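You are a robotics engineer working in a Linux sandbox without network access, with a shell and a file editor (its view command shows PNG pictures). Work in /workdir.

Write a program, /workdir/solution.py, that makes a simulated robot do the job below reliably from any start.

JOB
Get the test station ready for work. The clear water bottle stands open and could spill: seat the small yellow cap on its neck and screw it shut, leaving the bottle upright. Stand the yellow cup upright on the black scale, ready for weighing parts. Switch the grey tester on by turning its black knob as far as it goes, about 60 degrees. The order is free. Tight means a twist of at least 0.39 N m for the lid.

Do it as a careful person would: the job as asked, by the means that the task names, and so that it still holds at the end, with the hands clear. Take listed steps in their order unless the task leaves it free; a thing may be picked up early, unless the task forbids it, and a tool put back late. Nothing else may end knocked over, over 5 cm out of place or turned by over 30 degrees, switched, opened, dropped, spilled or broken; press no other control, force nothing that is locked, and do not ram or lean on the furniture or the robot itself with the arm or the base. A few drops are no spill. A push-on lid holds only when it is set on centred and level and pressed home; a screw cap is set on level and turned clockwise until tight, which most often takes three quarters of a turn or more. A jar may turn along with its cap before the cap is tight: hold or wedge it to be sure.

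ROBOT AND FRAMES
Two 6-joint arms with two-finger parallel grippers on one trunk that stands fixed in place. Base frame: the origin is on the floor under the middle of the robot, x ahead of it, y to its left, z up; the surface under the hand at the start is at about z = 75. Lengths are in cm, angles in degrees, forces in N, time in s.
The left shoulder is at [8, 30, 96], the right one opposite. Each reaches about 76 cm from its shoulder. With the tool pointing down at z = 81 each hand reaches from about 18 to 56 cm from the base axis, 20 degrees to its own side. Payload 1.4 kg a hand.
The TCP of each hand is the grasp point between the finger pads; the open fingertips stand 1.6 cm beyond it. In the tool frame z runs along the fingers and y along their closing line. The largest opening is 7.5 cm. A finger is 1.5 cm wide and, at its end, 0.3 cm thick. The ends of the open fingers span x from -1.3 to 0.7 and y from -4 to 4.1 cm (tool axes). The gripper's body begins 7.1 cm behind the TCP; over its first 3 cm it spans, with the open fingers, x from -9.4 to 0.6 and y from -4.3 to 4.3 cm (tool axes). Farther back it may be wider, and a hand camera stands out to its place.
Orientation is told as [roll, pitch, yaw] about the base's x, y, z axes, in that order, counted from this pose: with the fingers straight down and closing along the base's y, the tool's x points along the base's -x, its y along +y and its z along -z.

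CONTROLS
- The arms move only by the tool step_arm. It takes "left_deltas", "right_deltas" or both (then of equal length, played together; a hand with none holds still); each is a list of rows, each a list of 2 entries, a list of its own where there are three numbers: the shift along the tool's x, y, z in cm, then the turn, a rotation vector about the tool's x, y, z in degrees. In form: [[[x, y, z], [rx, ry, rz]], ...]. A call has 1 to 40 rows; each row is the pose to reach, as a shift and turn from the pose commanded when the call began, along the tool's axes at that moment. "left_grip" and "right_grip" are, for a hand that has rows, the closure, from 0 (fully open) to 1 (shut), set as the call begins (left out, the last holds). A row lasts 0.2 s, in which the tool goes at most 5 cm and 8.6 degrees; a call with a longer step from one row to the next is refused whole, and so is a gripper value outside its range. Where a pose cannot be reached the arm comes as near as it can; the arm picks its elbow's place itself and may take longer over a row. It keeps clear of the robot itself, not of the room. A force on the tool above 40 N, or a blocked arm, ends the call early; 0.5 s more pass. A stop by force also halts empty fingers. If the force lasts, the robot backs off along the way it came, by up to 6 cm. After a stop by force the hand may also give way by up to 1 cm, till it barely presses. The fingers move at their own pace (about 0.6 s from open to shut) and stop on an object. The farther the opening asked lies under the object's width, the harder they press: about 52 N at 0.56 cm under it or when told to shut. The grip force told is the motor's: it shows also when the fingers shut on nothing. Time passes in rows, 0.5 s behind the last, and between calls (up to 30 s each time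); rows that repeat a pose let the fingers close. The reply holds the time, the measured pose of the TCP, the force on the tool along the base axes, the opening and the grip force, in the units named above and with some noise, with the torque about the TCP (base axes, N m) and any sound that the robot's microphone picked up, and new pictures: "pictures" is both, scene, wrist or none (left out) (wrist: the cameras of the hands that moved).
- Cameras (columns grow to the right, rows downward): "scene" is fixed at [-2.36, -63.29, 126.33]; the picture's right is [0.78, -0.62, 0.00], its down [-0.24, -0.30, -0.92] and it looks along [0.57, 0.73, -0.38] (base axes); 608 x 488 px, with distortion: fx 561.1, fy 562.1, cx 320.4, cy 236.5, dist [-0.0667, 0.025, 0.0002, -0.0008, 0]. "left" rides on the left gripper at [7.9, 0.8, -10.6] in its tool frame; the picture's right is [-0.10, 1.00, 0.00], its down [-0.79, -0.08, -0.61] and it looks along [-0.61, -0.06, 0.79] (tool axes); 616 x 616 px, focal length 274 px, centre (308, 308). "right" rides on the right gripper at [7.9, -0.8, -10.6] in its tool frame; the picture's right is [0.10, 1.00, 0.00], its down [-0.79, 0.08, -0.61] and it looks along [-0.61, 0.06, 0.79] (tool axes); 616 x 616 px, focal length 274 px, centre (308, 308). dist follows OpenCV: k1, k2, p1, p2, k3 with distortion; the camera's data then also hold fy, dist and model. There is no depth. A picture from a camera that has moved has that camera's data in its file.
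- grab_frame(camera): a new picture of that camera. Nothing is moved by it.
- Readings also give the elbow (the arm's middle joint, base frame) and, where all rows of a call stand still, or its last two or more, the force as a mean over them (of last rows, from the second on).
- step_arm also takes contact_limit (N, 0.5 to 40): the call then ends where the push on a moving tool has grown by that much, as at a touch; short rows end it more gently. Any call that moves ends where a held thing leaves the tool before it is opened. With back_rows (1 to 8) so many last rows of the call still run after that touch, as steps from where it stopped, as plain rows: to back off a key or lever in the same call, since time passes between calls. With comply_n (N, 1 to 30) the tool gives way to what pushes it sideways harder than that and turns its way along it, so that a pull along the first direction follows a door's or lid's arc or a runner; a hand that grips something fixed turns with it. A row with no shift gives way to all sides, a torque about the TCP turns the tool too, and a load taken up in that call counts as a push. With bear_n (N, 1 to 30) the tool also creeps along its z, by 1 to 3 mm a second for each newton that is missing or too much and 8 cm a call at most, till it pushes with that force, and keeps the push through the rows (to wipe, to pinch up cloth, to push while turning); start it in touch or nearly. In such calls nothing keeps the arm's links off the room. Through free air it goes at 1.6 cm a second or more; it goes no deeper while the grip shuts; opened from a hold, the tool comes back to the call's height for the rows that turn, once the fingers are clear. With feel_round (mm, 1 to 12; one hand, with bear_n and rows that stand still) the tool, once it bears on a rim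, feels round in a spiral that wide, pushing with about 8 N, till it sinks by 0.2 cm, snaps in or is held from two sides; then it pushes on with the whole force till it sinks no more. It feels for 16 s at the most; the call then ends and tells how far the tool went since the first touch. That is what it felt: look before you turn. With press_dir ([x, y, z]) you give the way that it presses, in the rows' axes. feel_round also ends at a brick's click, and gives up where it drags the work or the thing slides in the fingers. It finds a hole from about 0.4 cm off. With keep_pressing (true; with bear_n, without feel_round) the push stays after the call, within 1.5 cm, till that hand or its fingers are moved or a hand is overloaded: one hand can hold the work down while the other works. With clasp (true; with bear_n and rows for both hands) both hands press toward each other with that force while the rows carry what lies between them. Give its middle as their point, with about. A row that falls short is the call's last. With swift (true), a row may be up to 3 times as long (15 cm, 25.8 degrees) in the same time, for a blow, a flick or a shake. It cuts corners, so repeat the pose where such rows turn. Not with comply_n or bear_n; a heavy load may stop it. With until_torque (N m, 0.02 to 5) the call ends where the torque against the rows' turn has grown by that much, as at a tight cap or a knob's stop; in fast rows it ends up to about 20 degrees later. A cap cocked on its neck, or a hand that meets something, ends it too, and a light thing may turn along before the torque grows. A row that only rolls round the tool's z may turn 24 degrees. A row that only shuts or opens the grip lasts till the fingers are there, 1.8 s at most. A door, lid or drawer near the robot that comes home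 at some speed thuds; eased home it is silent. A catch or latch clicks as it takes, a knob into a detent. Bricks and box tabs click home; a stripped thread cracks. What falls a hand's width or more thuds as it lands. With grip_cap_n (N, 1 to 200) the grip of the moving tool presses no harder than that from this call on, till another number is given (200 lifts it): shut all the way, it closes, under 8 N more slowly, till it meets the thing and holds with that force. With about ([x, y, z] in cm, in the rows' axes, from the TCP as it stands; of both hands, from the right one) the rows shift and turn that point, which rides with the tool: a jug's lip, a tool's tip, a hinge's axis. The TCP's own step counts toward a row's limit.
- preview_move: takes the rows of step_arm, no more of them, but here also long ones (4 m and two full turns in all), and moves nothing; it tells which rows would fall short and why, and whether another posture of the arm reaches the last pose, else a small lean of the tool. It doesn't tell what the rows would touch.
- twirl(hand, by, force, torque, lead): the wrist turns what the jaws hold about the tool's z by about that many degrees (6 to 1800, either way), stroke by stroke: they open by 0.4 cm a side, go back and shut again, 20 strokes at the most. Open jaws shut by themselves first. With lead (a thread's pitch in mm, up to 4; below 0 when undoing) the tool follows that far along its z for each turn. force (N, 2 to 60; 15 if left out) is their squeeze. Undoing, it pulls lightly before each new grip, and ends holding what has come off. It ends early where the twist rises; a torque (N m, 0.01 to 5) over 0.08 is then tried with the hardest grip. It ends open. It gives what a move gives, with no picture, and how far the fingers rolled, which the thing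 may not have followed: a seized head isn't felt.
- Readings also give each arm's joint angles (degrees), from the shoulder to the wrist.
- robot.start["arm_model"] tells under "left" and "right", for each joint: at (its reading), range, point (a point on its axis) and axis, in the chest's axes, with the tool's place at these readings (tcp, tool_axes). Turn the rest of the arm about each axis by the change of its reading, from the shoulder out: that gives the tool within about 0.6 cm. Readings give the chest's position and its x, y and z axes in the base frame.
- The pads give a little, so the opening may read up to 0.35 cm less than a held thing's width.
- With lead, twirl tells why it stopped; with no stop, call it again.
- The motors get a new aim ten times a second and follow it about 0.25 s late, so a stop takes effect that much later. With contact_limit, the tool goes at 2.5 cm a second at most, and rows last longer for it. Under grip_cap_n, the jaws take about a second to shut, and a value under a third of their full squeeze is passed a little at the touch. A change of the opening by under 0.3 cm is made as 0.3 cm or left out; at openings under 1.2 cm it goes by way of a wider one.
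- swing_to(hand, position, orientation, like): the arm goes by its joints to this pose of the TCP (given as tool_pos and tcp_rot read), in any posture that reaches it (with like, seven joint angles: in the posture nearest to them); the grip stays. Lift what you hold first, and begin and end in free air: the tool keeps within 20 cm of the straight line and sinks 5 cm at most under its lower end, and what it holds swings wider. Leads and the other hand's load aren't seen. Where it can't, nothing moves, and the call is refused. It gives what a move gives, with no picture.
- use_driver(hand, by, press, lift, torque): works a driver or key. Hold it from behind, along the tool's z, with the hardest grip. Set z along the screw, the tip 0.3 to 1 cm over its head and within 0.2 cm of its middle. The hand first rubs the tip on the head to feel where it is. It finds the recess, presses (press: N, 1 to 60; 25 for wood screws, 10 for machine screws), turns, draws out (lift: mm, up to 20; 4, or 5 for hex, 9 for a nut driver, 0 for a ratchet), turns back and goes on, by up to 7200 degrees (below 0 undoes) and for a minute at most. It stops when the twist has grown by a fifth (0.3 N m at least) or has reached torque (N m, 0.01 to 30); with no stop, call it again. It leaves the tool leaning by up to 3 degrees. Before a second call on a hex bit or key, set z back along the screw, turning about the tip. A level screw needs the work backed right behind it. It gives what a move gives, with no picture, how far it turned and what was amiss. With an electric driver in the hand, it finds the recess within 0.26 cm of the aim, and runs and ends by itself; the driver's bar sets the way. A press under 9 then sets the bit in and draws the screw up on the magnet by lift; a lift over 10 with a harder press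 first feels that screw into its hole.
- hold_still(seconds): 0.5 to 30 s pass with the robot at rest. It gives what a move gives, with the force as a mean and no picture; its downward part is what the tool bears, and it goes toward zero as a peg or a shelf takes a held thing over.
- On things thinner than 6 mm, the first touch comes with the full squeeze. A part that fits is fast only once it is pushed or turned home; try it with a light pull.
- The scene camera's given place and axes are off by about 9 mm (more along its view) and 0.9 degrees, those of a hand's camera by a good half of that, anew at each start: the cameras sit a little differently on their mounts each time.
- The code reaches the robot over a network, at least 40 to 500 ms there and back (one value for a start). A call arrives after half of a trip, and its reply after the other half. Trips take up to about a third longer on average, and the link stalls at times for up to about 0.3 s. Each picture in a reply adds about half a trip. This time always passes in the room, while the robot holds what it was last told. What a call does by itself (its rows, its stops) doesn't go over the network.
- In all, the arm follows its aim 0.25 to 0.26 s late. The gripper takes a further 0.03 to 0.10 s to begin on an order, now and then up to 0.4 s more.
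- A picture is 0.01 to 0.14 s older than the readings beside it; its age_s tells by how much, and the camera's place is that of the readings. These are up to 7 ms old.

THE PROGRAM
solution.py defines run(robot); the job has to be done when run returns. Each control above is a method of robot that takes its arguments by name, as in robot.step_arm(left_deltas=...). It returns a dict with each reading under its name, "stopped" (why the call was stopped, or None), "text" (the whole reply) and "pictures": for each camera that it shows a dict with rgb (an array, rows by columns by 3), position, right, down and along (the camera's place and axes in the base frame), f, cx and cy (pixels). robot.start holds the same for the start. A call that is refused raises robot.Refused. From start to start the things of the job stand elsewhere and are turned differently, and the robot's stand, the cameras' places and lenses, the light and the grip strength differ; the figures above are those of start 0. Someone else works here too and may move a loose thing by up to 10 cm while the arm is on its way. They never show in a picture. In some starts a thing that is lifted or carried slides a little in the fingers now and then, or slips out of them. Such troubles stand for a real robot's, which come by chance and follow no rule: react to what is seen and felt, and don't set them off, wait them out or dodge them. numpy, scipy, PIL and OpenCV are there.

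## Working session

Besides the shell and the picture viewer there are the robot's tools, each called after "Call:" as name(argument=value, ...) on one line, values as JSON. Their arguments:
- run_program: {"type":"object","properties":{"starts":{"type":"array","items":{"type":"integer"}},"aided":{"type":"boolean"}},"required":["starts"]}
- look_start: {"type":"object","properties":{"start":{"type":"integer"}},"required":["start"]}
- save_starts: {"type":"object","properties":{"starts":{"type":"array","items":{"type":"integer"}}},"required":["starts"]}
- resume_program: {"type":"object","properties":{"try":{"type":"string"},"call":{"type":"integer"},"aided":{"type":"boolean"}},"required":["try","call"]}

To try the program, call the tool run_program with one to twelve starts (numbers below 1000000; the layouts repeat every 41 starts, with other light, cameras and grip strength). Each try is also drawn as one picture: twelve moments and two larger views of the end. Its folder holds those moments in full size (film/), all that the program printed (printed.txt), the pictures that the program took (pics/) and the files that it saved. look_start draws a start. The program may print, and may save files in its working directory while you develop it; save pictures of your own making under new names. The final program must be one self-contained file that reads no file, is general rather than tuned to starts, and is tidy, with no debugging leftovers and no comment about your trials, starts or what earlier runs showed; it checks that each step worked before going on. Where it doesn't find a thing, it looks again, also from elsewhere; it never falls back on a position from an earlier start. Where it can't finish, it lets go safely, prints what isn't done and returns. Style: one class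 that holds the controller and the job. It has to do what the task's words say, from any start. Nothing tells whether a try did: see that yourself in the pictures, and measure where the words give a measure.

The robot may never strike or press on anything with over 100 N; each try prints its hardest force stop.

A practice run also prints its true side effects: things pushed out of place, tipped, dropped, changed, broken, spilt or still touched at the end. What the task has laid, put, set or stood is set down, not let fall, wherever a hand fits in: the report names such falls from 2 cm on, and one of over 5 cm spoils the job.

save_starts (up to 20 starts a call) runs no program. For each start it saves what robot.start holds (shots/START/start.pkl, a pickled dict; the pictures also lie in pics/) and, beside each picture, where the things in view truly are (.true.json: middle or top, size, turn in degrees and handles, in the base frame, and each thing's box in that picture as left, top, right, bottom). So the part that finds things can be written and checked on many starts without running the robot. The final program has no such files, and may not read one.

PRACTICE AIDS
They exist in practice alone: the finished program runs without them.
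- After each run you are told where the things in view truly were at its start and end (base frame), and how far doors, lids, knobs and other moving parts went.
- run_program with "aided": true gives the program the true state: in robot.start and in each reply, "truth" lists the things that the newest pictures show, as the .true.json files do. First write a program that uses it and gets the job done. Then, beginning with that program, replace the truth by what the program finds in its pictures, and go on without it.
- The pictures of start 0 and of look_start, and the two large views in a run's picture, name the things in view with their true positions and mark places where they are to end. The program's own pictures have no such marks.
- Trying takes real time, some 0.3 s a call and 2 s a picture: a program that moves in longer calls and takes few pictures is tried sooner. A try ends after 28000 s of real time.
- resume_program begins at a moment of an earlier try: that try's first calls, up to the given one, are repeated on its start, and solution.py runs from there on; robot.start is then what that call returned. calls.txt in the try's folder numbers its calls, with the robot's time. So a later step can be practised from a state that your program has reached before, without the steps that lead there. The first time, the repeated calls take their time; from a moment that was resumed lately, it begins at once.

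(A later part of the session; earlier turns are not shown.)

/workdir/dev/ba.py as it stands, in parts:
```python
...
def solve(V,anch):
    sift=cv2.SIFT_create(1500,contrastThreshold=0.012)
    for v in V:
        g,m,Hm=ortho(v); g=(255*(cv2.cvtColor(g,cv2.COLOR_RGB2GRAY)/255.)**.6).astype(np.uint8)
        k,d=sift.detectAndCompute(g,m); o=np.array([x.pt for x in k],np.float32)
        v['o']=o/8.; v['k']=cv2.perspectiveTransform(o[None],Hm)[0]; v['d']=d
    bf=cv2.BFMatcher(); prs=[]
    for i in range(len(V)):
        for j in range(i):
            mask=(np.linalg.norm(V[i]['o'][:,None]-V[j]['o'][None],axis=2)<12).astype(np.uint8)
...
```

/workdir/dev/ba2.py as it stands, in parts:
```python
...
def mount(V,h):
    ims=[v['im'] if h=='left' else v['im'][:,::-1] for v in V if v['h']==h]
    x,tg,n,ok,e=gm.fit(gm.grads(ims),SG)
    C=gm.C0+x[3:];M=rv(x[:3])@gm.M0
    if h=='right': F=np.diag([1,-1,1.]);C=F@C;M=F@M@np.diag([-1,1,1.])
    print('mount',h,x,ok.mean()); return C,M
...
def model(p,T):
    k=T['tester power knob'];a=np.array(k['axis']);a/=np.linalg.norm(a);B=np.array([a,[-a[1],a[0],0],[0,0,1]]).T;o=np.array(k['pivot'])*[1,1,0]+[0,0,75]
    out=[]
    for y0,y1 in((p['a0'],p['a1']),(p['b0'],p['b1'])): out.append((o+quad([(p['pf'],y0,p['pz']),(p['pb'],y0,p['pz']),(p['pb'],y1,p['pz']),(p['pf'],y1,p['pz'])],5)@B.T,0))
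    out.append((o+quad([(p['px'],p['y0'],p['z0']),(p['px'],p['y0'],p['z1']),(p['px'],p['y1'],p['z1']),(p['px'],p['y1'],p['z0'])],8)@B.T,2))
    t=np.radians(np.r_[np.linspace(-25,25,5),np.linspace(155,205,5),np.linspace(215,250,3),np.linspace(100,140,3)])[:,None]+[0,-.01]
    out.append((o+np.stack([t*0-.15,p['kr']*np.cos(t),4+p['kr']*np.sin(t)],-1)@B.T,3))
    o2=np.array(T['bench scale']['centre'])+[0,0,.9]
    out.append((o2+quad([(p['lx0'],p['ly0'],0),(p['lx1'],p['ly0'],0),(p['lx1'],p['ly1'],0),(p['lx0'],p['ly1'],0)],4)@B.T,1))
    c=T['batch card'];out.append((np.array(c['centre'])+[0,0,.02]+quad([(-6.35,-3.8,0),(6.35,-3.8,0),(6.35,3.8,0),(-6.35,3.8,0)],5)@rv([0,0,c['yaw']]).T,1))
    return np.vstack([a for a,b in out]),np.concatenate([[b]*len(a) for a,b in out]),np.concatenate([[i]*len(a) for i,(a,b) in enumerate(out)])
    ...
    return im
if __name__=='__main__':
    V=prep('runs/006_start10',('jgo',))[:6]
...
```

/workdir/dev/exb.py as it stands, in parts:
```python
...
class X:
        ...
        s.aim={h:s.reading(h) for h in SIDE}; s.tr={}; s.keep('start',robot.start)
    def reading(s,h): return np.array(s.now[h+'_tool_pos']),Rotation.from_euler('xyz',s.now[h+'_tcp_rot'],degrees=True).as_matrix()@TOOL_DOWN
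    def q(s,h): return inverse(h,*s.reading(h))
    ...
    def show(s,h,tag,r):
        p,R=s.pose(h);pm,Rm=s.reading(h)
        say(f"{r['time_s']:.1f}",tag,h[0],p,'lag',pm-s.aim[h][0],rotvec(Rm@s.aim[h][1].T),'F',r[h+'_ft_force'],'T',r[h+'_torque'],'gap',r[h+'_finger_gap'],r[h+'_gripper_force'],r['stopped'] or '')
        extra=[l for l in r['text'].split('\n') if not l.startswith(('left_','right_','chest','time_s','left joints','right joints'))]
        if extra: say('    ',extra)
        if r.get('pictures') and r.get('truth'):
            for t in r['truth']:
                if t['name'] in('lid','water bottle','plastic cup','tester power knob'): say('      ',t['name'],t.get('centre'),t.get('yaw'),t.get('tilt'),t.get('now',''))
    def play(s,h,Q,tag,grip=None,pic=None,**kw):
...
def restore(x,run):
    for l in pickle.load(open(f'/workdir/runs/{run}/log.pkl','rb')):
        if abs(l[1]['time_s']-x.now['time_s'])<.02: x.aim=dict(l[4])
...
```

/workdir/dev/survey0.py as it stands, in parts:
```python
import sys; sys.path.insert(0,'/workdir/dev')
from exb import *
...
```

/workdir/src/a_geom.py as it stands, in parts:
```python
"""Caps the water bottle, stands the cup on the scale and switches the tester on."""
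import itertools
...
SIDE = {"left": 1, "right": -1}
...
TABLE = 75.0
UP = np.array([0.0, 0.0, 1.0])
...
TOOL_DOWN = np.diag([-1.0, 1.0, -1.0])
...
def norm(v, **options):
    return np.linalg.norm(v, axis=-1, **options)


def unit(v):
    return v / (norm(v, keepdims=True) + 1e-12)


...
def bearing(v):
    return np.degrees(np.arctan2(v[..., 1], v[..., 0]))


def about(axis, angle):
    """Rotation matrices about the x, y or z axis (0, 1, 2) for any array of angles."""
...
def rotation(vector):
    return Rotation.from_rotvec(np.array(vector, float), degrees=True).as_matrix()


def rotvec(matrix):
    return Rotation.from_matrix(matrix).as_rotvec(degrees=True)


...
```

View /workdir/pics/m1.png

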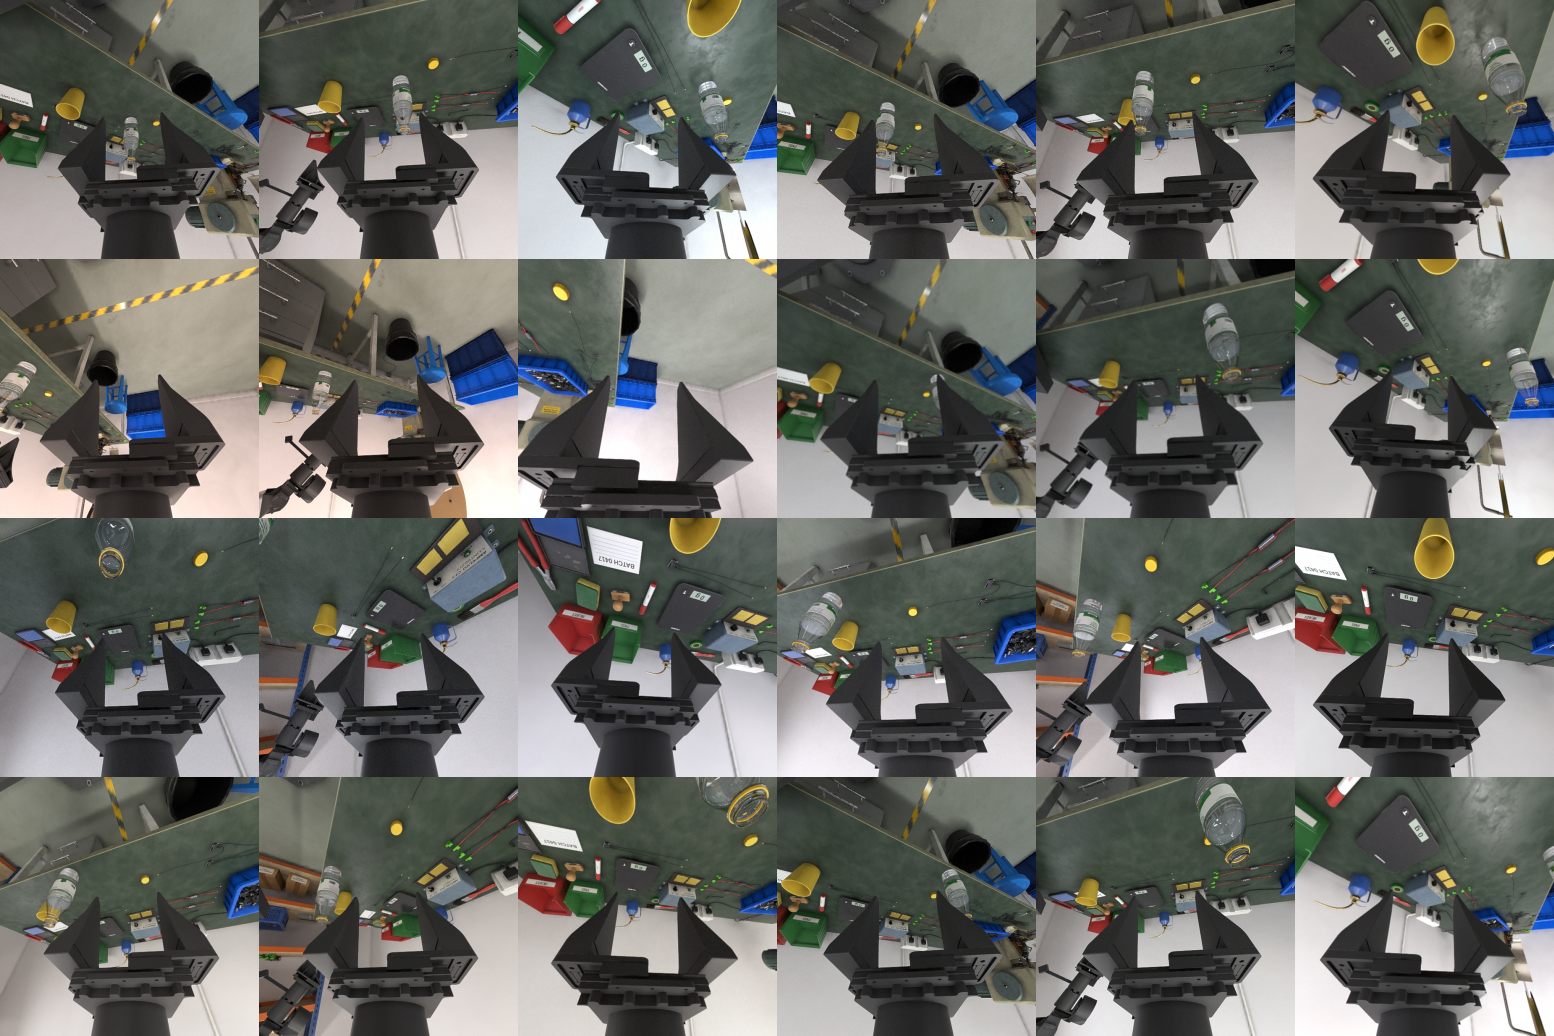

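```bash
cd /workdir; cat > src/b_see.py <<'E'

# The left hand camera's nominal mount and the open gripper's edges that it sees (tool frame).
# The right hand is the mirror image of the left.
FOCAL, CENTRE, PIXELS = 274.5, 307.5, 616
LENS_PLACE = np.array([8.0, 0.8, -10.63])
LENS_AXES = Rotation.from_matrix(
    [[-0.097, -0.787, -0.609], [0.995, -0.077, -0.060], [0.0, -0.612, 0.791]]).as_matrix()
GRIPPER_EDGES = np.array([
    [-0.35, -3.65, 1.42, -6.08, -4.03, -4.69], [0.72, -4.0, 1.31, 0.69, -4.48, -1.13],
    [0.71, -4.51, -1.3, 0.72, -6.2, -5.36], [0.7, -6.24, -5.47, 0.7, -6.26, -6.15],
    [0.11, -6.21, -6.26, -4.86, -6.2, -6.25], [-0.58, 3.73, 1.25, -4.69, 3.98, -3.28],
    [0.69, 4.11, 1.24, 0.71, 4.53, -1.15], [0.75, 4.59, -1.47, 0.72, 6.02, -4.88],
    [0.57, 6.2, -5.2, 0.58, 6.22, -6.92], [0.74, 6.3, -6.95, -3.32, 6.34, -6.92],
    [0.8, 0.95, -6.46, 0.79, 2.75, -6.45], [-0.07, 0.19, -6.46, 0.46, 0.27, -7.34],
    [0.07, -2.19, -7.11, 0.03, 0.39, -7.1], [-3.16, -3.66, -8.63, -9.25, -3.74, -8.59],
    [-1.79, 3.72, -8.63, -8.06, 3.72, -8.63], [0.61, -4.24, 1.7, 0.77, -3.88, 1.37],
    [0.3, 4.2, 2.16, 0.62, 4.05, 1.58]]).reshape(-1, 2, 3)

# Sizes of the things, from the middle of their foot. The tester's origin lies under its knob
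# and the scale's under its middle; their x points away from the user.
CAP_RADIUS, CAP_HEIGHT = 1.6, 1.3
CUP_FOOT, CUP_RIM, CUP_HEIGHT = 2.85, 3.65, 10.0
BOTTLE_RADIUS, BOTTLE_HEIGHT, RING_TOP = 3.2, 21.3, 20.2
SCALE_HEIGHT, PAN_MIDDLE = 1.8, np.array([1.9, 0.0, 1.8])
KNOB_HEIGHT = 4.0
YELLOW, BRIGHT, DARK, ANY = range(4)


def lathe(*profile):
    """Points of a body of revolution, from pairs of radius and height."""
    turn = np.linspace(0, 2 * np.pi, 72, endpoint=False)
    return np.vstack([np.c_[r * np.cos(turn), r * np.sin(turn), np.full(72, z)] for r, z in profile])


def block(xs, ys, zs):
    return np.array(list(itertools.product(xs, ys, zs)), float)


def part(points, contrast, count, keep="all"):
    """A convex piece whose outline shows by a contrast; keep tells which stretch of it counts."""
    return {"points": points, "contrast": contrast, "count": count, "keep": keep}


SHAPES = {
    "cap": [part(lathe((CAP_RADIUS, 0.0), (CAP_RADIUS, 1.18), (1.5, CAP_HEIGHT)), YELLOW, 40)],
    "cup": [part(lathe((2.6, 0.0), (CUP_FOOT, 0.3), (CUP_RIM, CUP_HEIGHT)), YELLOW, 60)],
    "bottle": [part(lathe((1.6, 19.8), (1.6, RING_TOP)), YELLOW, 48, "near"),
               part(lathe((3.15, 6.3), (3.15, 11.3)), ANY, 64, "sides")],
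    "tester": [part(block((-6.84, -2.43), (-1.86, 3.74), (0.84,)), YELLOW, 20),
               part(block((-6.84, -2.43), (4.71, 10.34), (0.84,)), YELLOW, 20),
               part(block((0.03,), (-3.38, 11.84), (0.91, 7.24)), BRIGHT, 32, "front"),
               part(lathe((1.17, 0.0))[:, ::-1] + [-0.15, 0.0, KNOB_HEIGHT], DARK, 12, "front")],
    "scale": [part(block((-9.95, -7.46), (-3.16, 2.96), (SCALE_HEIGHT,)), BRIGHT, 24),
              part(np.vstack([lathe((2.0, 0.3), (2.0, SCALE_HEIGHT)) + corner
                              for corner in block((-9.0, 9.0), (-6.5, 6.5), (0.0,))]), ANY, 40)],
}


def project(view, points):
    local = (points - view["place"]) @ view["axes"]
    return CENTRE + FOCAL * local[..., :2] / np.maximum(local[..., 2:], 0.5)


def cast(view, pixels, height):
    """Where the rays through these pixels meet a level plane (far off if they never do)."""
    rays = np.concatenate([(pixels - CENTRE) / FOCAL, np.ones(pixels.shape[:-1] + (1,))], -1) @ view["axes"].T
    reach = (height - view["place"][2]) / np.where(rays[..., 2:] == 0, 1e-9, rays[..., 2:])
    return view["place"] + rays * np.where(reach > 0, reach, 1e4)


def sample(image, pixels, order=1):
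    return map_coordinates(image, [pixels[..., 1], pixels[..., 0]], order=order, mode="nearest")


def in_sight(view, pixels):
    inside = np.all((pixels > 3) & (pixels < PIXELS - 4), -1)
    return inside & (sample(view["hidden"], pixels, 0) == 0)


def peak_offsets(response, offsets):
    """The strength and the sub-pixel place of the highest peak in each row."""
    top = response.max(1, keepdims=True)
    near = abs(offsets - offsets[response.argmax(1)][:, None]) < 2
    weight = np.maximum(response - 0.7 * top, 0) * near
    return top[:, 0], weight @ offsets / (weight.sum(1) + 1e-9)


def fit_mount(hand, images):
    """The place and axes of a hand's camera in its tool frame, from the gripper's own edges."""
    tensor = 0.0
    for image in images:
        level = cv2.GaussianBlur(np.log(np.float32(image[:, ::SIDE[hand]]) + 12), (0, 0), 0.8)
        gx, gy = cv2.Sobel(level, -1, 1, 0) / 8, cv2.Sobel(level, -1, 0, 1) / 8
        terms = np.dstack([(gx * gx).sum(2), (gx * gy).sum(2), (gy * gy).sum(2)])
        size = np.sqrt(terms[..., :1] + terms[..., 2:] + 1e-9)
        tensor = tensor + terms / (size * (0.06 + size)) / len(images)

    def strength(field, pixels, normal, order):
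        xx, xy, yy = (sample(field[..., k], pixels, order) for k in range(3))
        return xx * normal[..., 0] ** 2 + 2 * xy * normal[..., 0] * normal[..., 1] + yy * normal[..., 1] ** 2

    counts = [8] * 15 + [2, 2]
    edges = np.repeat(GRIPPER_EDGES, counts, 0)
    along = np.concatenate([(np.arange(n) + 0.5) / n for n in counts])[:, None]
    points = edges[:, 0] + along * (edges[:, 1] - edges[:, 0])
    view = {"place": LENS_PLACE, "axes": LENS_AXES}
    normal = unit(project(view, edges[:, 1]) - project(view, edges[:, 0]))[:, ::-1] * [1, -1]
    shifts = block(*[np.arange(-1.95, 2, 0.15)] * 3)
    shifts = shifts[norm(shifts) < 2.2]
    score = strength(cv2.GaussianBlur(tensor, (0, 0), 2.5), project(view, points - shifts[:, None]), normal, 0)
    error = np.r_[0.0, 0.0, 0.0, shifts[score.mean(1).argmax()]]

    def seen(e):
        return project({"place": LENS_PLACE + e[3:], "axes": rotation(e[:3]) @ LENS_AXES}, points)

    for width in (7, 5, 3, 2, 2):
        offsets = np.arange(-width, width + 0.1, 0.25)
        pixels = seen(error)
        top, gap = peak_offsets(
            strength(tensor, pixels[:, None] + offsets[:, None] * normal[:, None], normal[:, None], 1), offsets)
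        slope = np.stack([((seen(error + step) - pixels) * normal).sum(1) for step in np.eye(6) * 1e-3], 1) * 1e3
        change = np.zeros(6)
        for _ in range(5):
            weight = (top > 0.2) / (1 + ((gap - slope @ change) * 5 / width) ** 2)
            change = np.linalg.solve(slope.T * weight @ slope + np.eye(6), slope.T * weight @ gap - error)
        error += change
    mirror = np.array([1.0, SIDE[hand], 1.0])
    axes = mirror[:, None] * (rotation(error[:3]) @ LENS_AXES) * [SIDE[hand], 1.0, 1.0]
    return mirror * (LENS_PLACE + error[3:]), axes


def gripper_mask(mount, gap):
    """The pixels that the hand's own fingers and body hide."""
    finger = np.array([[0.8, -0.1, 1.7], [-0.8, -0.1, 1.7], [0.8, 0.5, 1.7], [0.8, 1.0, -1.2], [0.8, 2.7, -5.3],
                       [0.8, 2.7, -7.0], [0.8, -0.1, -7.0], [-9.4, -0.1, -6.0], [-9.4, 2.7, -7.0]])
    bodies = [(finger + [0, gap / 2, 0]) * [1, side, 1] for side in (-1, 1)]
    bodies.append(block((0.9, -9.4), (-4.4, 4.4), (-6.3, -12.5)))
    mask = np.zeros((PIXELS, PIXELS), np.uint8)
    for body in bodies:
        pixels = project({"place": mount[0], "axes": mount[1]}, body)
        cv2.fillConvexPoly(mask, cv2.convexHull(np.int32(pixels)), 1)
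    return cv2.dilate(mask, np.ones((5, 5)))


def picture_layers(rgb):
    """The colours and the layers in which the things stand out."""
    colour = cv2.GaussianBlur(np.float32(rgb), (0, 0), 0.7)
    grey = colour.mean(2)
    yellow = colour[..., :2].min(2) - colour[..., 2]
    return {"colour": colour, "grey": grey, "yellowness": yellow / (grey + 15),
            "layers": (yellow, grey + colour[..., 0] - colour[..., 2], -grey)}


def outline(view, parts, foot, axes):
    """Points along the outlines of a thing's parts, with their outward normals and part numbers."""
    found = []
    toward = view["place"] - foot
    for index, piece in enumerate(parts):
        points = foot + piece["points"] @ axes.T
        if ((points - view["place"]) @ view["axes"][:, 2]).min() < 2:
            continue
        if piece["keep"] == "front" and unit(toward) @ axes[:, 0] > -0.3:
            continue
        corners = points[cv2.convexHull(np.float32(project(view, points)), returnPoints=False)[:, 0]]
        corners = np.vstack([corners, corners[:1]])
        sides = np.diff(project(view, corners), axis=0)
        run = np.r_[0, np.cumsum(norm(sides))]
        at = (np.arange(piece["count"]) + 0.5) * run[-1] / piece["count"]
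        k = np.clip(np.searchsorted(run, at) - 1, 0, len(sides) - 1)
        chord = corners[k + 1] - corners[k]
        spots = corners[k] + ((at - run[k]) / (norm(sides)[k] + 1e-9))[:, None] * chord
        keep = np.ones(len(spots), bool)
        if piece["keep"] == "near":
            keep = ((spots - foot) @ axes)[:, :2] @ unit((toward @ axes)[:2]) > -0.35
        elif piece["keep"] == "sides":
            keep = abs(unit(chord) @ axes[:, 2]) > 0.9
        found.append((spots[keep], unit(sides[k])[keep, ::-1] * [1, -1], np.full(keep.sum(), index)))
    if not found:
        return np.zeros((0, 3)), np.zeros((0, 2)), np.zeros(0, int)
    return tuple(np.concatenate(column) for column in zip(*found))


def contrast(view, kinds, inner, outer, order):
    """How well each pair of pixels shows the kind of edge that is looked for there."""
    out = np.zeros(inner.shape[:-1])
    for kind in set(kinds):
        rows = kinds == kind
        layers = view["layers"][kind:kind + 1] or [view["colour"][..., k] for k in range(3)]
        steps = np.stack([sample(one, inner[rows], order) - sample(one, outer[rows], order) for one in layers], -1)
        out[rows] = steps[..., 0] if kind != ANY else 0.6 * norm(steps) + 2 * abs(steps[..., 1] - steps[..., 0])
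    return out


def pixel_slope(view, points, normal):
    """How far each point's image moves along its normal for a shift of the point."""
    local = (points - view["place"]) @ view["axes"]
    slope = np.c_[normal, -(normal * local[:, :2]).sum(1) / local[:, 2]] * FOCAL / local[:, 2:]
    return slope @ view["axes"].T


def fit_shape(view, parts, foot, axes, spread=1.2, give=(3.0, 3.0, 6.0)):
    """Moves a thing's outline onto the picture's edges; give is how readily it turns about x, y, z."""
    points, normal, index = outline(view, parts, foot, axes)
    if in_sight(view, project(view, points)).sum() < 10:
        return None
    contrasts = np.array([piece["contrast"] for piece in parts])
    ray = points.mean(0) - view["place"]
    across = unit(np.cross(ray, view["axes"][:, 1]))
    grid = np.linspace(-spread, spread, 11)
    shifts = block(grid, grid, grid[1::2] * 2) @ np.array([across, np.cross(unit(ray), across), unit(ray)])
    pixels = project(view, points[:, None] + shifts)
    reach = np.clip(0.12 * spread * FOCAL / norm(ray), 1.5, 4.0) * normal[:, None]
    score = np.clip(contrast(view, contrasts[index], pixels - reach, pixels + reach, 0), 0, 40)
    score = np.where(in_sight(view, pixels), score, 10).mean(0) - 0.3 * norm(shifts) / spread
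    foot, first_axes = foot + shifts[score.argmax()], axes
    stiffness = np.diag(np.r_[1 / np.radians(give), 0.5, 0.5, 0.5] ** 2) * 0.25
    for width in (5.0, 4.0, 3.0, 2.0, 2.0):
        points, normal, index = outline(view, parts, foot, axes)
        pixels = project(view, points)
        shown = in_sight(view, pixels)
        if shown.sum() < 10:
            return None
        offsets = np.arange(-width, width + 0.1, 0.25)
        line = pixels[:, None] + offsets[:, None] * normal[:, None]
        top, gap = peak_offsets(
            contrast(view, contrasts[index], line - normal[:, None], line + normal[:, None], 1), offsets)
        sharp = shown & (top > 5 + 0.08 * sample(view["grey"], pixels)) & (abs(gap) < width - 0.4)
        middle = points.mean(0)
        slope = pixel_slope(view, points, normal)
        slope = np.c_[np.cross(points - middle, slope), slope]
        turned, change = np.r_[np.radians(rotvec(axes @ first_axes.T)), 0, 0, 0], np.zeros(6)
        for _ in range(5):
            weight = sharp / (1 + ((gap - slope @ change) * 3.5 / width) ** 2)
            change = np.linalg.solve(slope.T * weight @ slope + stiffness, slope.T * weight @ gap - stiffness @ turned)
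        turn = rotation(np.degrees(change[:3]))
        foot, axes = middle + turn @ (foot - middle) + change[3:], turn @ axes
    good = sharp & (abs(gap - slope @ change) < 0.7 + 8.0 / norm(ray))
    tally = [np.bincount(index[rows], minlength=len(parts)) for rows in (good, shown, slice(None))]
    points = middle + (points - middle) @ turn.T + change[3:]
    return {"foot": foot, "axes": axes, "support": tally[0] / np.maximum(tally[1], 1),
            "shown": tally[1] / np.maximum(tally[2], 1), "score": good.sum() - 0.7 * (shown & ~good).sum(),
            "points": ((points - foot) @ axes)[good], "pixels": (pixels + gap[:, None] * normal)[good],
            "normal": normal[good], "part": index[good]}


def blobs(view, mask, least=12):
    """The outer contours of a mask's patches, away from the gripper."""
    contours = cv2.findContours(np.uint8(mask & (view["hidden"] == 0)), cv2.RETR_EXTERNAL, cv2.CHAIN_APPROX_NONE)[0]
    return [np.float64(cv2.convexHull(c)[:, 0]) for c in contours if len(c) >= least]


def area(polygon):
    return cv2.contourArea(cv2.convexHull(np.float32(polygon)))


def round_guesses(view, name, floor):
    """Feet at which the cap, the cup or the bottle's ring would make one of the yellow patches."""
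    body = SHAPES[name][0]["points"]
    for patch in blobs(view, view["yellowness"] > 0.3):
        foot = cast(view, (patch.min(0) + patch.max(0)) / 2, floor + body[:, 2].mean()) * [1, 1, 0] + floor * UP
        if norm(foot - view["place"]) < 85:
            ratio = area(patch) / (area(project(view, foot + body)) + 1)
            if (0.12 if name == "bottle" else 0.45) < ratio < 1.8:
                yield foot, 0.0


def level_boxes(view, mask, height, length, width):
    """The middles and outward headings of the patches that are level rectangles of about this size."""
    for patch in blobs(view, mask, 30):
        flat = cast(view, patch, height)
        middle, size, angle = cv2.minAreaRect(np.float32(flat[:, :2]))
        if 0.75 < max(size) / length < 1.3 and 0.65 < min(size) / width < 1.45 and area(flat[:, :2]) > 0.75 * np.prod(size):
            angle += 90 * (size[0] > size[1])
            outward = bearing(np.array(middle))
            yield np.r_[middle, TABLE], outward + (angle - outward + 90) % 180 - 90


def guesses(view, name, floor):
    """Rough feet and headings at which the picture may show this thing."""
    if name == "tester":
        for middle, heading in level_boxes(view, view["yellowness"] > 0.3, TABLE + 0.84, 5.6, 4.4):
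            for pad in SHAPES[name][:2]:
                yield middle - about(2, heading) @ pad["points"].mean(0) * [1, 1, 0], heading
    elif name == "scale":
        around = cv2.medianBlur(np.uint8(view["grey"]), 61)
        lit = cv2.morphologyEx(np.uint8(view["grey"] > 1.45 * around + 12), cv2.MORPH_CLOSE, np.ones((3, 3)))
        for middle, heading in level_boxes(view, lit > 0, TABLE + SCALE_HEIGHT, 6.1, 2.5):
            yield middle - about(2, heading) @ SHAPES[name][0]["points"].mean(0) * [1, 1, 0], heading
    else:
        yield from round_guesses(view, name, floor)

E
cat > dev/pt1.py <<'E'
import sys,pickle,glob,time
sys.path.insert(0,'/workdir/dev')
exec(open('/workdir/src/a_geom.py').read()+open('/workdir/src/b_see.py').read())
np.set_printoptions(precision=2,suppress=True,linewidth=220)
NAMES={'cap':'lid','cup':'plastic cup','bottle':'water bottle','tester':'tester power knob','scale':'bench scale'}
def tpose(T,n):
    t=T.get(NAMES[n])
    if t is None: return None
    if n=='tester': return np.r_[t['pivot'][:2],75.],bearing(np.array(t['axis']))
    return np.r_[t['centre'][:2],75.],(t['yaw']+90 if n=='scale' else 0)
def load(run,tags=('cal',)):
    log=pickle.load(open(run+'/log.pkl','rb'));T={};V=[]
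    for l in log:
        for t in l[3] or []: T.setdefault(t['name'],t)
    for tag,r,pics,tr,cmd in log:
        for h in SIDE:
            if pics and h in pics and (tag in tags or tag=='start'):
                V.append(dict(h=h,tag=tag,rgb=pics[h]['rgb'],r=r,p=np.array(r[h+'_tool_pos']),R=Rotation.from_euler('xyz',r[h+'_tcp_rot'],degrees=True).as_matrix()@TOOL_DOWN))
    return V,T
if __name__=='__main__':
  for run in sys.argv[1:]:
    V,T=load(run);M={}
    for h in SIDE:
        t=time.time();M[h]=fit_mount(h,[v['rgb'] for v in V if v['h']==h][:3]);print(run,h,M[h][0]-LENS_PLACE*[1,SIDE[h],1],round(time.time()-t,2))
    for i,v in enumerate(V):
        m=M[v['h']];view=dict(place=v['p']+v['R']@m[0],axes=v['R']@m[1],hidden=gripper_mask(m,7.5),**picture_layers(v['rgb']));t=time.time();out=[]
        for n in SHAPES:
            tp=tpose(T,n)
            for f,hd in guesses(view,n,TABLE):
                F=fit_shape(view,SHAPES[n],f,about(2,hd))
                if F is None or tp is None: continue
                ok=norm((F['foot']-tp[0])[:2])<(7 if n!='tester' else 5)
                if ok or F['support'][0]>.5: out.append(f"{'' if ok else '!!'}{n}{F['support']}{F['shown'].round(1) if F['shown'].min()<.9 else ''}z{F['foot'][2]-75:.1f}")
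        print(' ',i,v['h'][0],f'{time.time()-t:.1f}',' '.join(out).replace('0.','.').replace('  ',' '))
E
export OMP_NUM_THREADS=1; python dev/pt1.py runs/018_start101 runs/018_start106 runs/018_start108 runs/018_start111
```

```text
runs/018_start101 left [ 0.46 -0.39 -1.16] 2.11
runs/018_start101 right [-0.02 -0.33 -0.21] 0.85
  0 l 0.1 cap[1.][.5]z-1.1 bottle[.71 .85][1. .5]z-.5
  1 r 0.1 cup[1.][.5]z-.2
  2 l 0.5 !!cap[1.][.7]z-14.2 cup[1.]z.2 bottle[.96 .91]z1.3 !!bottle[.68 .11]z-3.0 !!bottle[.67 .12][.4 1. ]z.2 !!bottle[1. .][.1 .9]z2.1 scale[1.  .65][.9 .6]z-.4 !!scale[.62 .25]z-.1
  3 l 0.4 cap[1.]z-.7 cup[1.][.4]z-.1 !!bottle[.75 .13]z-2.6 bottle[1.  .94]z.9 bottle[.79 .22]z-4.8 !!bottle[.72 . ]z-17.9 !!bottle[.88 . ][.6 .4]z-3.2 tester[.9 .  .78 .71][1. 1. .8 .6]z-.5 scale[1.  .88]z-1.1
  4 l 0.3 !!cap[.72]z.2 cap[.97]z-1.2 cup[1.]z-.6 bottle[1.  .91]z.2 !!bottle[.52 .11]z-3.0 !!tester[1. . . .][1. 1. . .]z2.4 scale[.83 .76][1. .8]z-2.5
  5 l 0.3 !!cap[.7][.6]z-3.2 cap[1.]z-2.1 !!bottle[.65 .25][.7 .5]z1.5
  6 l 0.0 
  7 r 0.2 !!cap[.8]z6.8 cup[1.]z1.3 !!bottle[.54 .17]z-1.0 scale[.83 .62][1. .8]z-.0
  8 r 0.4 cap[.78]z-1.9 cup[.2][.7]z-.5 bottle[1. .9]z1.4 !!bottle[.85 . ]z-2.9 !!bottle[.52 .18]z-2.1 bottle[.54 .05]z-7.0 scale[.96 .72]z.2 !!scale[1.  .43][.6 .4]z5.9
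  9 r 0.1 cup[1.]z.6 !!bottle[.69 .47]z-6.8 scale[.67 .62]z-2.0
  10 r 0.1 !!bottle[.71 . ][.5 . ]z-1.9 scale[.67 .56][1. .8]z.3
  11 r 0.2 !!bottle[.74 .05]z-.8
runs/018_start106 left [0.17 0.2  0.15] 1.71
runs/018_start106 right [-0.68  0.33  1.69] 0.9
  0 l 0.0 
  1 r 0.1 cap[1.][.8]z-1.3
  2 l 0.5 cap[1.]z-1.0
  3 l 0.2 cap[1.][.8]z-1.1 !!bottle[.82 .42]z2.4 !!tester[.69 .  .  . ][.6 .9 . . ]z-1.6
  4 l 0.1 cup[1.][.8]z-.5 !!bottle[.75 .17][.6 1. ]z-1.2 scale[.75 .65]z-1.9
  5 l 0.1 !!bottle[.52 .41]z.5
  6 l 0.0 
  7 r 0.2 bottle[1.  .56]z-.7
  8 r 0.2 cap[1.]z-2.8 bottle[.25 . ][1. .5]z-3.8
  9 r 0.0 
  10 r 0.4 cap[1.]z-2.7 !!bottle[.86 . ]z-21.8 tester[1.  .05 .47 . ]z-2.6 tester[1.  1.  .97 .58]z-2.2 tester[1.  1.  .97 .58]z-2.2
  11 r 0.4 cap[1.]z-2.7 !!bottle[.52 . ]z-4.5 !!tester[1.  .1 .46 . ][1. 1. .9 1. ]z-2.9 tester[1.  1.  .94 .67]z-2.7 tester[1.  1.  .94 .67]z-2.7 scale[1.  .89][1. .9]z-1.6
runs/018_start108 left [ 0.15  0.12 -0.01] 2.07
runs/018_start108 right [ 0.28  0.46 -0.89] 1.11
  0 l 0.0 
  1 r 0.2 cap[1.]z-1.2 cup[1.]z.3 !!scale[.86 .12][.9 .6]z-4.3
  2 l 0.4 !!cap[.85]z-1.8 cup[.95]z3.2 !!bottle[1.  .05]z-14.2 !!bottle[.6 .45][.4 1. ]z2.0 !!tester[1. .1 . . ][1. 1. . .]z-11.8 !!scale[.54 .58][1. .6]z3.0
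  3 l 0.3 !!cap[.78]z-1.9 !!cap[.9][.2]z16.2 !!bottle[.75 . ]z-1.6 bottle[1.  .75][.7 1. ]z1.8 bottle[.71 .24]z-1.3 !!bottle[1. .][.3 .5]z1.3 !!tester[.75 .05 .  . ][1. 1. . .]z-13.6 scale[.92 .85]z3.1
  4 l 0.2 cup[.9]z1.1 !!bottle[.89 .2 ]z.3 !!bottle[.93 . ]z-3.1 bottle[1.  .62]z2.3
  5 l 0.1 !!cap[.82][.6]z3.0 bottle[1.  .56]z1.7 !!bottle[.79 .26][.5 1. ]z-7.2
  6 l 0.0 
  7 r 0.3 cup[1.]z.8 !!bottle[.64 .11]z-2.9 !!tester[.73 .05 .08 . ][.6 1. .4 . ]z-4.9 scale[.86 .68][.9 .8]z-2.3 !!scale[.58 .22][1. .8]z-1.2 !!scale[.54 .13]z2.4 !!scale[.62 .17][1. .2]z.1
  8 r 0.3 !!cap[.65]z7.5 cap[.93]z-1.0 bottle[.86 .9 ]z1.6 !!bottle[.7 . ]z-2.0 !!bottle[.54 . ]z-8.4 !!bottle[.54 .12]z-1.8 !!tester[.75 .  .47 .17]z1.3 scale[1. .6]z-1.3
  9 r 0.2 !!cap[.88]z-6.9 cup[1.]z.7 !!bottle[.57 . ]z-5.4 !!bottle[.57 .53]z-2.9 !!tester[.95 .  .  . ][1. 1. . .]z-12.8 scale[.83 .81]z-1.5
  10 r 0.3 scale[.79 .8 ]z-.5
  11 r 0.2 !!bottle[.63 .4 ]z.5 !!scale[.54 .15]z.5
runs/018_start111 left [ 0.56 -0.42 -0.52] 1.82
runs/018_start111 right [ 0.01  0.37 -0.96] 0.9
  0 l 0.3 !!cap[.53]z.6 cap[1.]z-.9 tester[1.  1.  1.  .73][.8 1. .4 .9]z-1.2 !!tester[1. . .5 . ][1. .6 .4 1. ]z-1.3 tester[1.  1.  1.  .73][.8 1. .4 .9]z-1.2 scale[1.  .83][1. .6]z-.9
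  1 r 0.2 !!cap[.64][.4]z7.9 cup[1.][.8]z.6 !!bottle[.55 . ]z-7.0 scale[1.  .81][1. .7]z1.5
  2 l 0.7 cap[.97]z-1.4 cup[.98]z-.8 !!bottle[.71 .12]z2.3 !!bottle[.69 . ]z-4.3 !!bottle[.64 . ]z-3.8 bottle[1.  .83]z.2 !!bottle[.93 . ]z-2.4 bottle[1.  .83]z.2 tester[1. 1. 1. 1.][1. 1. .7 .2]z-2.0 !!tester[1.  .1 .46 . ][1. 1. .8 .7]z-1.6 tester[1. 1. 1. 1.][1. 1. .7 .2]z-2.0 !!scale[.83 .26][1. .5]z.6 scale[.92 .83][1. .9]z-3.2
  3 l 0.4 !!bottle[.57 .2 ]z.6 tester[1.  1.  1.  .67]z-1.5 !!tester[1.  .05 .44 . ]z-1.4 tester[1.  1.  1.  .67]z-1.5 !!scale[.67 .15]z.4 scale[1.  .68]z-2.2
  4 l 0.5 !!cap[.59][.8]z7.3 cup[1.]z.3 !!bottle[.6 .35][.5 1. ]z.5 tester[1.  1.  1.  .67]z-1.5 !!tester[1.  .  .65 . ][1. .2 .7 1. ]z-1.6 tester[1.  1.  1.  .67]z-1.5 !!scale[.59 .46][.9 .9]z1.3 scale[.83 .65]z-2.7
  5 l 0.2 !!tester[1.  .1 .44 . ]z-1.6 tester[1.  1.  .97 .67]z-1.5 tester[1.  1.  .97 .67]z-1.5
  6 l 0.1 !!cap[.55][.5]z.6 !!scale[.58 .25]z2.5
  7 r 0.3 !!cap[.6]z-4.5 cap[1.][.7]z2.4 cup[1.]z1.8 !!bottle[.64 .05]z.1 !!bottle[.84 .24][.7 1. ]z-4.3 !!bottle[.88 . ][.6 1. ]z-7.3 !!tester[.64 .  .  . ][.6 .4 . . ]z-1.2 !!scale[.75 .3 ][.7 .5]z-3.3 !!scale[.67 .06][1. .9]z-1.9
  8 r 0.2 cup[1.][.5]z.9 scale[.83 .79]z1.2 !!scale[.62 .24][1. .4]z-.8
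  9 r 0.4 cap[1.]z-.6 cup[1.]z1.2 bottle[.68 .6 ][.8 1. ]z.6 !!tester[.7 .  .5 .33][1. . .4 1. ]z6.0 !!tester[.7 . . . ][1. 1. . .]z-5.2 scale[.83 .69]z.8
  10 r 0.1 !!scale[.67 .09][.8 .9]z3.1 !!scale[.58 .26]z1.4
  11 r 0.1 
```

```bash
cd /workdir; ls; cat src/a_geom.py
```

```text
dev
pics
runs
shots
solution.py
src
start0
"""Caps the water bottle, stands the cup on the scale and switches the tester on."""
import itertools

import cv2
import numpy as np
from scipy.ndimage import map_coordinates
from scipy.spatial.transform import Rotation

# Lengths are in cm, angles in degrees, forces in N.
SIDE = {"left": 1, "right": -1}
OTHER = {"left": "right", "right": "left"}
TABLE = 75.0
UP = np.array([0.0, 0.0, 1.0])

# An arm's joints in the order: base yaw, shoulder, elbow, wrist pitch, wrist yaw, roll.
UPPER_ARM, FOREARM, WRIST_LINK = 26.4, np.array([24.5, 0.0, 6.0]), 7.4
TCP_FROM_WRIST = np.array([4.4, 0.0, 16.63])
JOINT_LOW = np.array([-140.0, -80.0, 27.0, -85.0, -85.0, -114.0])
JOINT_HIGH = np.array([140.0, 112.0, 165.0, 85.0, 85.0, 114.0])
DEAD_BAND = np.array([0.12, 0.6, 0.6, 0.3, 0.33, 0.27])
TOOL_DOWN = np.diag([-1.0, 1.0, -1.0])
TOOL_ON_WRIST = np.array([[0.0, 0.0, 1.0], [0.0, 1.0, 0.0], [-1.0, 0.0, 0.0]])

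# Spheres that fill the hand, as tool x, y, z and radius; a finger's y counts from its pad.
FINGER = np.array(
    [(x, r, z, r) for z, r, xs in (
        (1.25, 0.35, (0.3, -0.6)), (0.1, 0.4, (0.3, -0.8, -1.9)), (-1.5, 0.55, (0.15, -1.8, -3.6)),
        (-3.2, 0.9, (-0.2, -2.7, -5.2)), (-5.3, 1.3, (-0.6, -3.0, -5.5, -8.1))) for x in xs])
HAND_BODY = np.array(
    [(x, y, -8.2, 1.7) for x in (-1.0, -4.4, -7.8) for y in (-2.8, 0.0, 2.8)]
    + [(-4.4, 0.0, z, 3.2) for z in (-11.5, -15.0, -18.0)]
    + [(8.0, 0.8, -10.9, 1.6), (5.0, 0.5, -12.0, 1.1), (2.0, 0.2, -12.5, 1.1)])


def norm(v, **options):
    return np.linalg.norm(v, axis=-1, **options)


def unit(v):
    return v / (norm(v, keepdims=True) + 1e-12)


def wrap(angle):
    return (angle + 180.0) % 360.0 - 180.0


def bearing(v):
    return np.degrees(np.arctan2(v[..., 1], v[..., 0]))


def about(axis, angle):
    """Rotation matrices about the x, y or z axis (0, 1, 2) for any array of angles."""
    angle = np.radians(angle)
    i, j = (axis + 1) % 3, (axis + 2) % 3
    out = np.zeros(np.shape(angle) + (3, 3))
    out[..., axis, axis] = 1.0
    out[..., i, i] = out[..., j, j] = np.cos(angle)
    out[..., j, i] = np.sin(angle)
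    out[..., i, j] = -np.sin(angle)
    return out


def rotation(vector):
    return Rotation.from_rotvec(np.array(vector, float), degrees=True).as_matrix()


def rotvec(matrix):
    return Rotation.from_matrix(matrix).as_rotvec(degrees=True)


def flip(matrix):
    return np.swapaxes(matrix, -1, -2)


def facing(heading, pitch, roll=0.0):
    """The tool leaning by pitch from straight down toward heading, rolled about its own z."""
    return about(2, heading) @ about(1, -np.asarray(pitch, float)) @ TOOL_DOWN @ about(2, roll)


def arm_base(hand):
    return np.array([6.0, 30.0 * SIDE[hand], 96.0])


def forward(hand, q):
    """The TCP, the tool's axes and the points of the arm for any array of joint angles."""
    frame = about(2, q[..., 0])
    shoulder = arm_base(hand) + 2.0 * frame[..., 0]
    frame = frame @ about(1, q[..., 1])
    elbow = shoulder + UPPER_ARM * frame[..., 2]
    frame = frame @ about(1, q[..., 2] - 90.0)
    knuckle = elbow + frame @ FOREARM
    frame = frame @ about(1, q[..., 3])
    wrist = knuckle + WRIST_LINK * frame[..., 0]
    axes = frame @ about(2, q[..., 4]) @ about(0, q[..., 5]) @ TOOL_ON_WRIST
    return wrist + axes @ TCP_FROM_WRIST, axes, (shoulder, elbow, knuckle, wrist, wrist + 4.5 * frame[..., 2])


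def inverse(hand, tcp, axes):
    """Joint angles for any array of poses; beyond the arm's length the elbow comes out too straight."""
    wrist = tcp - axes @ TCP_FROM_WRIST - arm_base(hand)
    yaw = bearing(wrist)
    local = about(2, -yaw) @ axes @ TOOL_ON_WRIST.T
    dip = np.arctan2(-local[..., 2, 0], local[..., 0, 0])
    out = norm(wrist[..., :2]) - 2.0 - WRIST_LINK * np.cos(dip)
    rise = wrist[..., 2] + WRIST_LINK * np.sin(dip)
    fore = norm(FOREARM)
    cos_bend = np.clip((out ** 2 + rise ** 2 - UPPER_ARM ** 2 - fore ** 2) / (2 * UPPER_ARM * fore), -1, 1)
    bend = np.arccos(cos_bend)
    shoulder = np.degrees(np.arctan2(out, rise) - np.arctan2(fore * np.sin(bend), UPPER_ARM + fore * cos_bend))
    elbow = np.degrees(bend + np.arctan2(FOREARM[2], FOREARM[0]))
    return np.stack([yaw, shoulder, elbow, wrap(np.degrees(dip) - shoulder - elbow + 90.0),
                     np.degrees(np.arcsin(np.clip(local[..., 1, 0], -1, 1))),
                     np.degrees(np.arctan2(-local[..., 1, 2], local[..., 1, 1]))], -1)


def box_distance(points, origin, heading, low, high):
    local = (points - origin) @ about(2, heading)
    beyond = np.maximum(np.array(low) - local, local - np.array(high))
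    return norm(np.maximum(beyond, 0)) + np.minimum(beyond.max(-1), 0)


def post_distance(points, foot, radius, height):
    beyond = np.stack([norm(points[..., :2] - foot[:2]) - radius, points[..., 2] - foot[2] - height], -1)
    return norm(np.maximum(beyond, 0)) + np.minimum(beyond.max(-1), 0)
```

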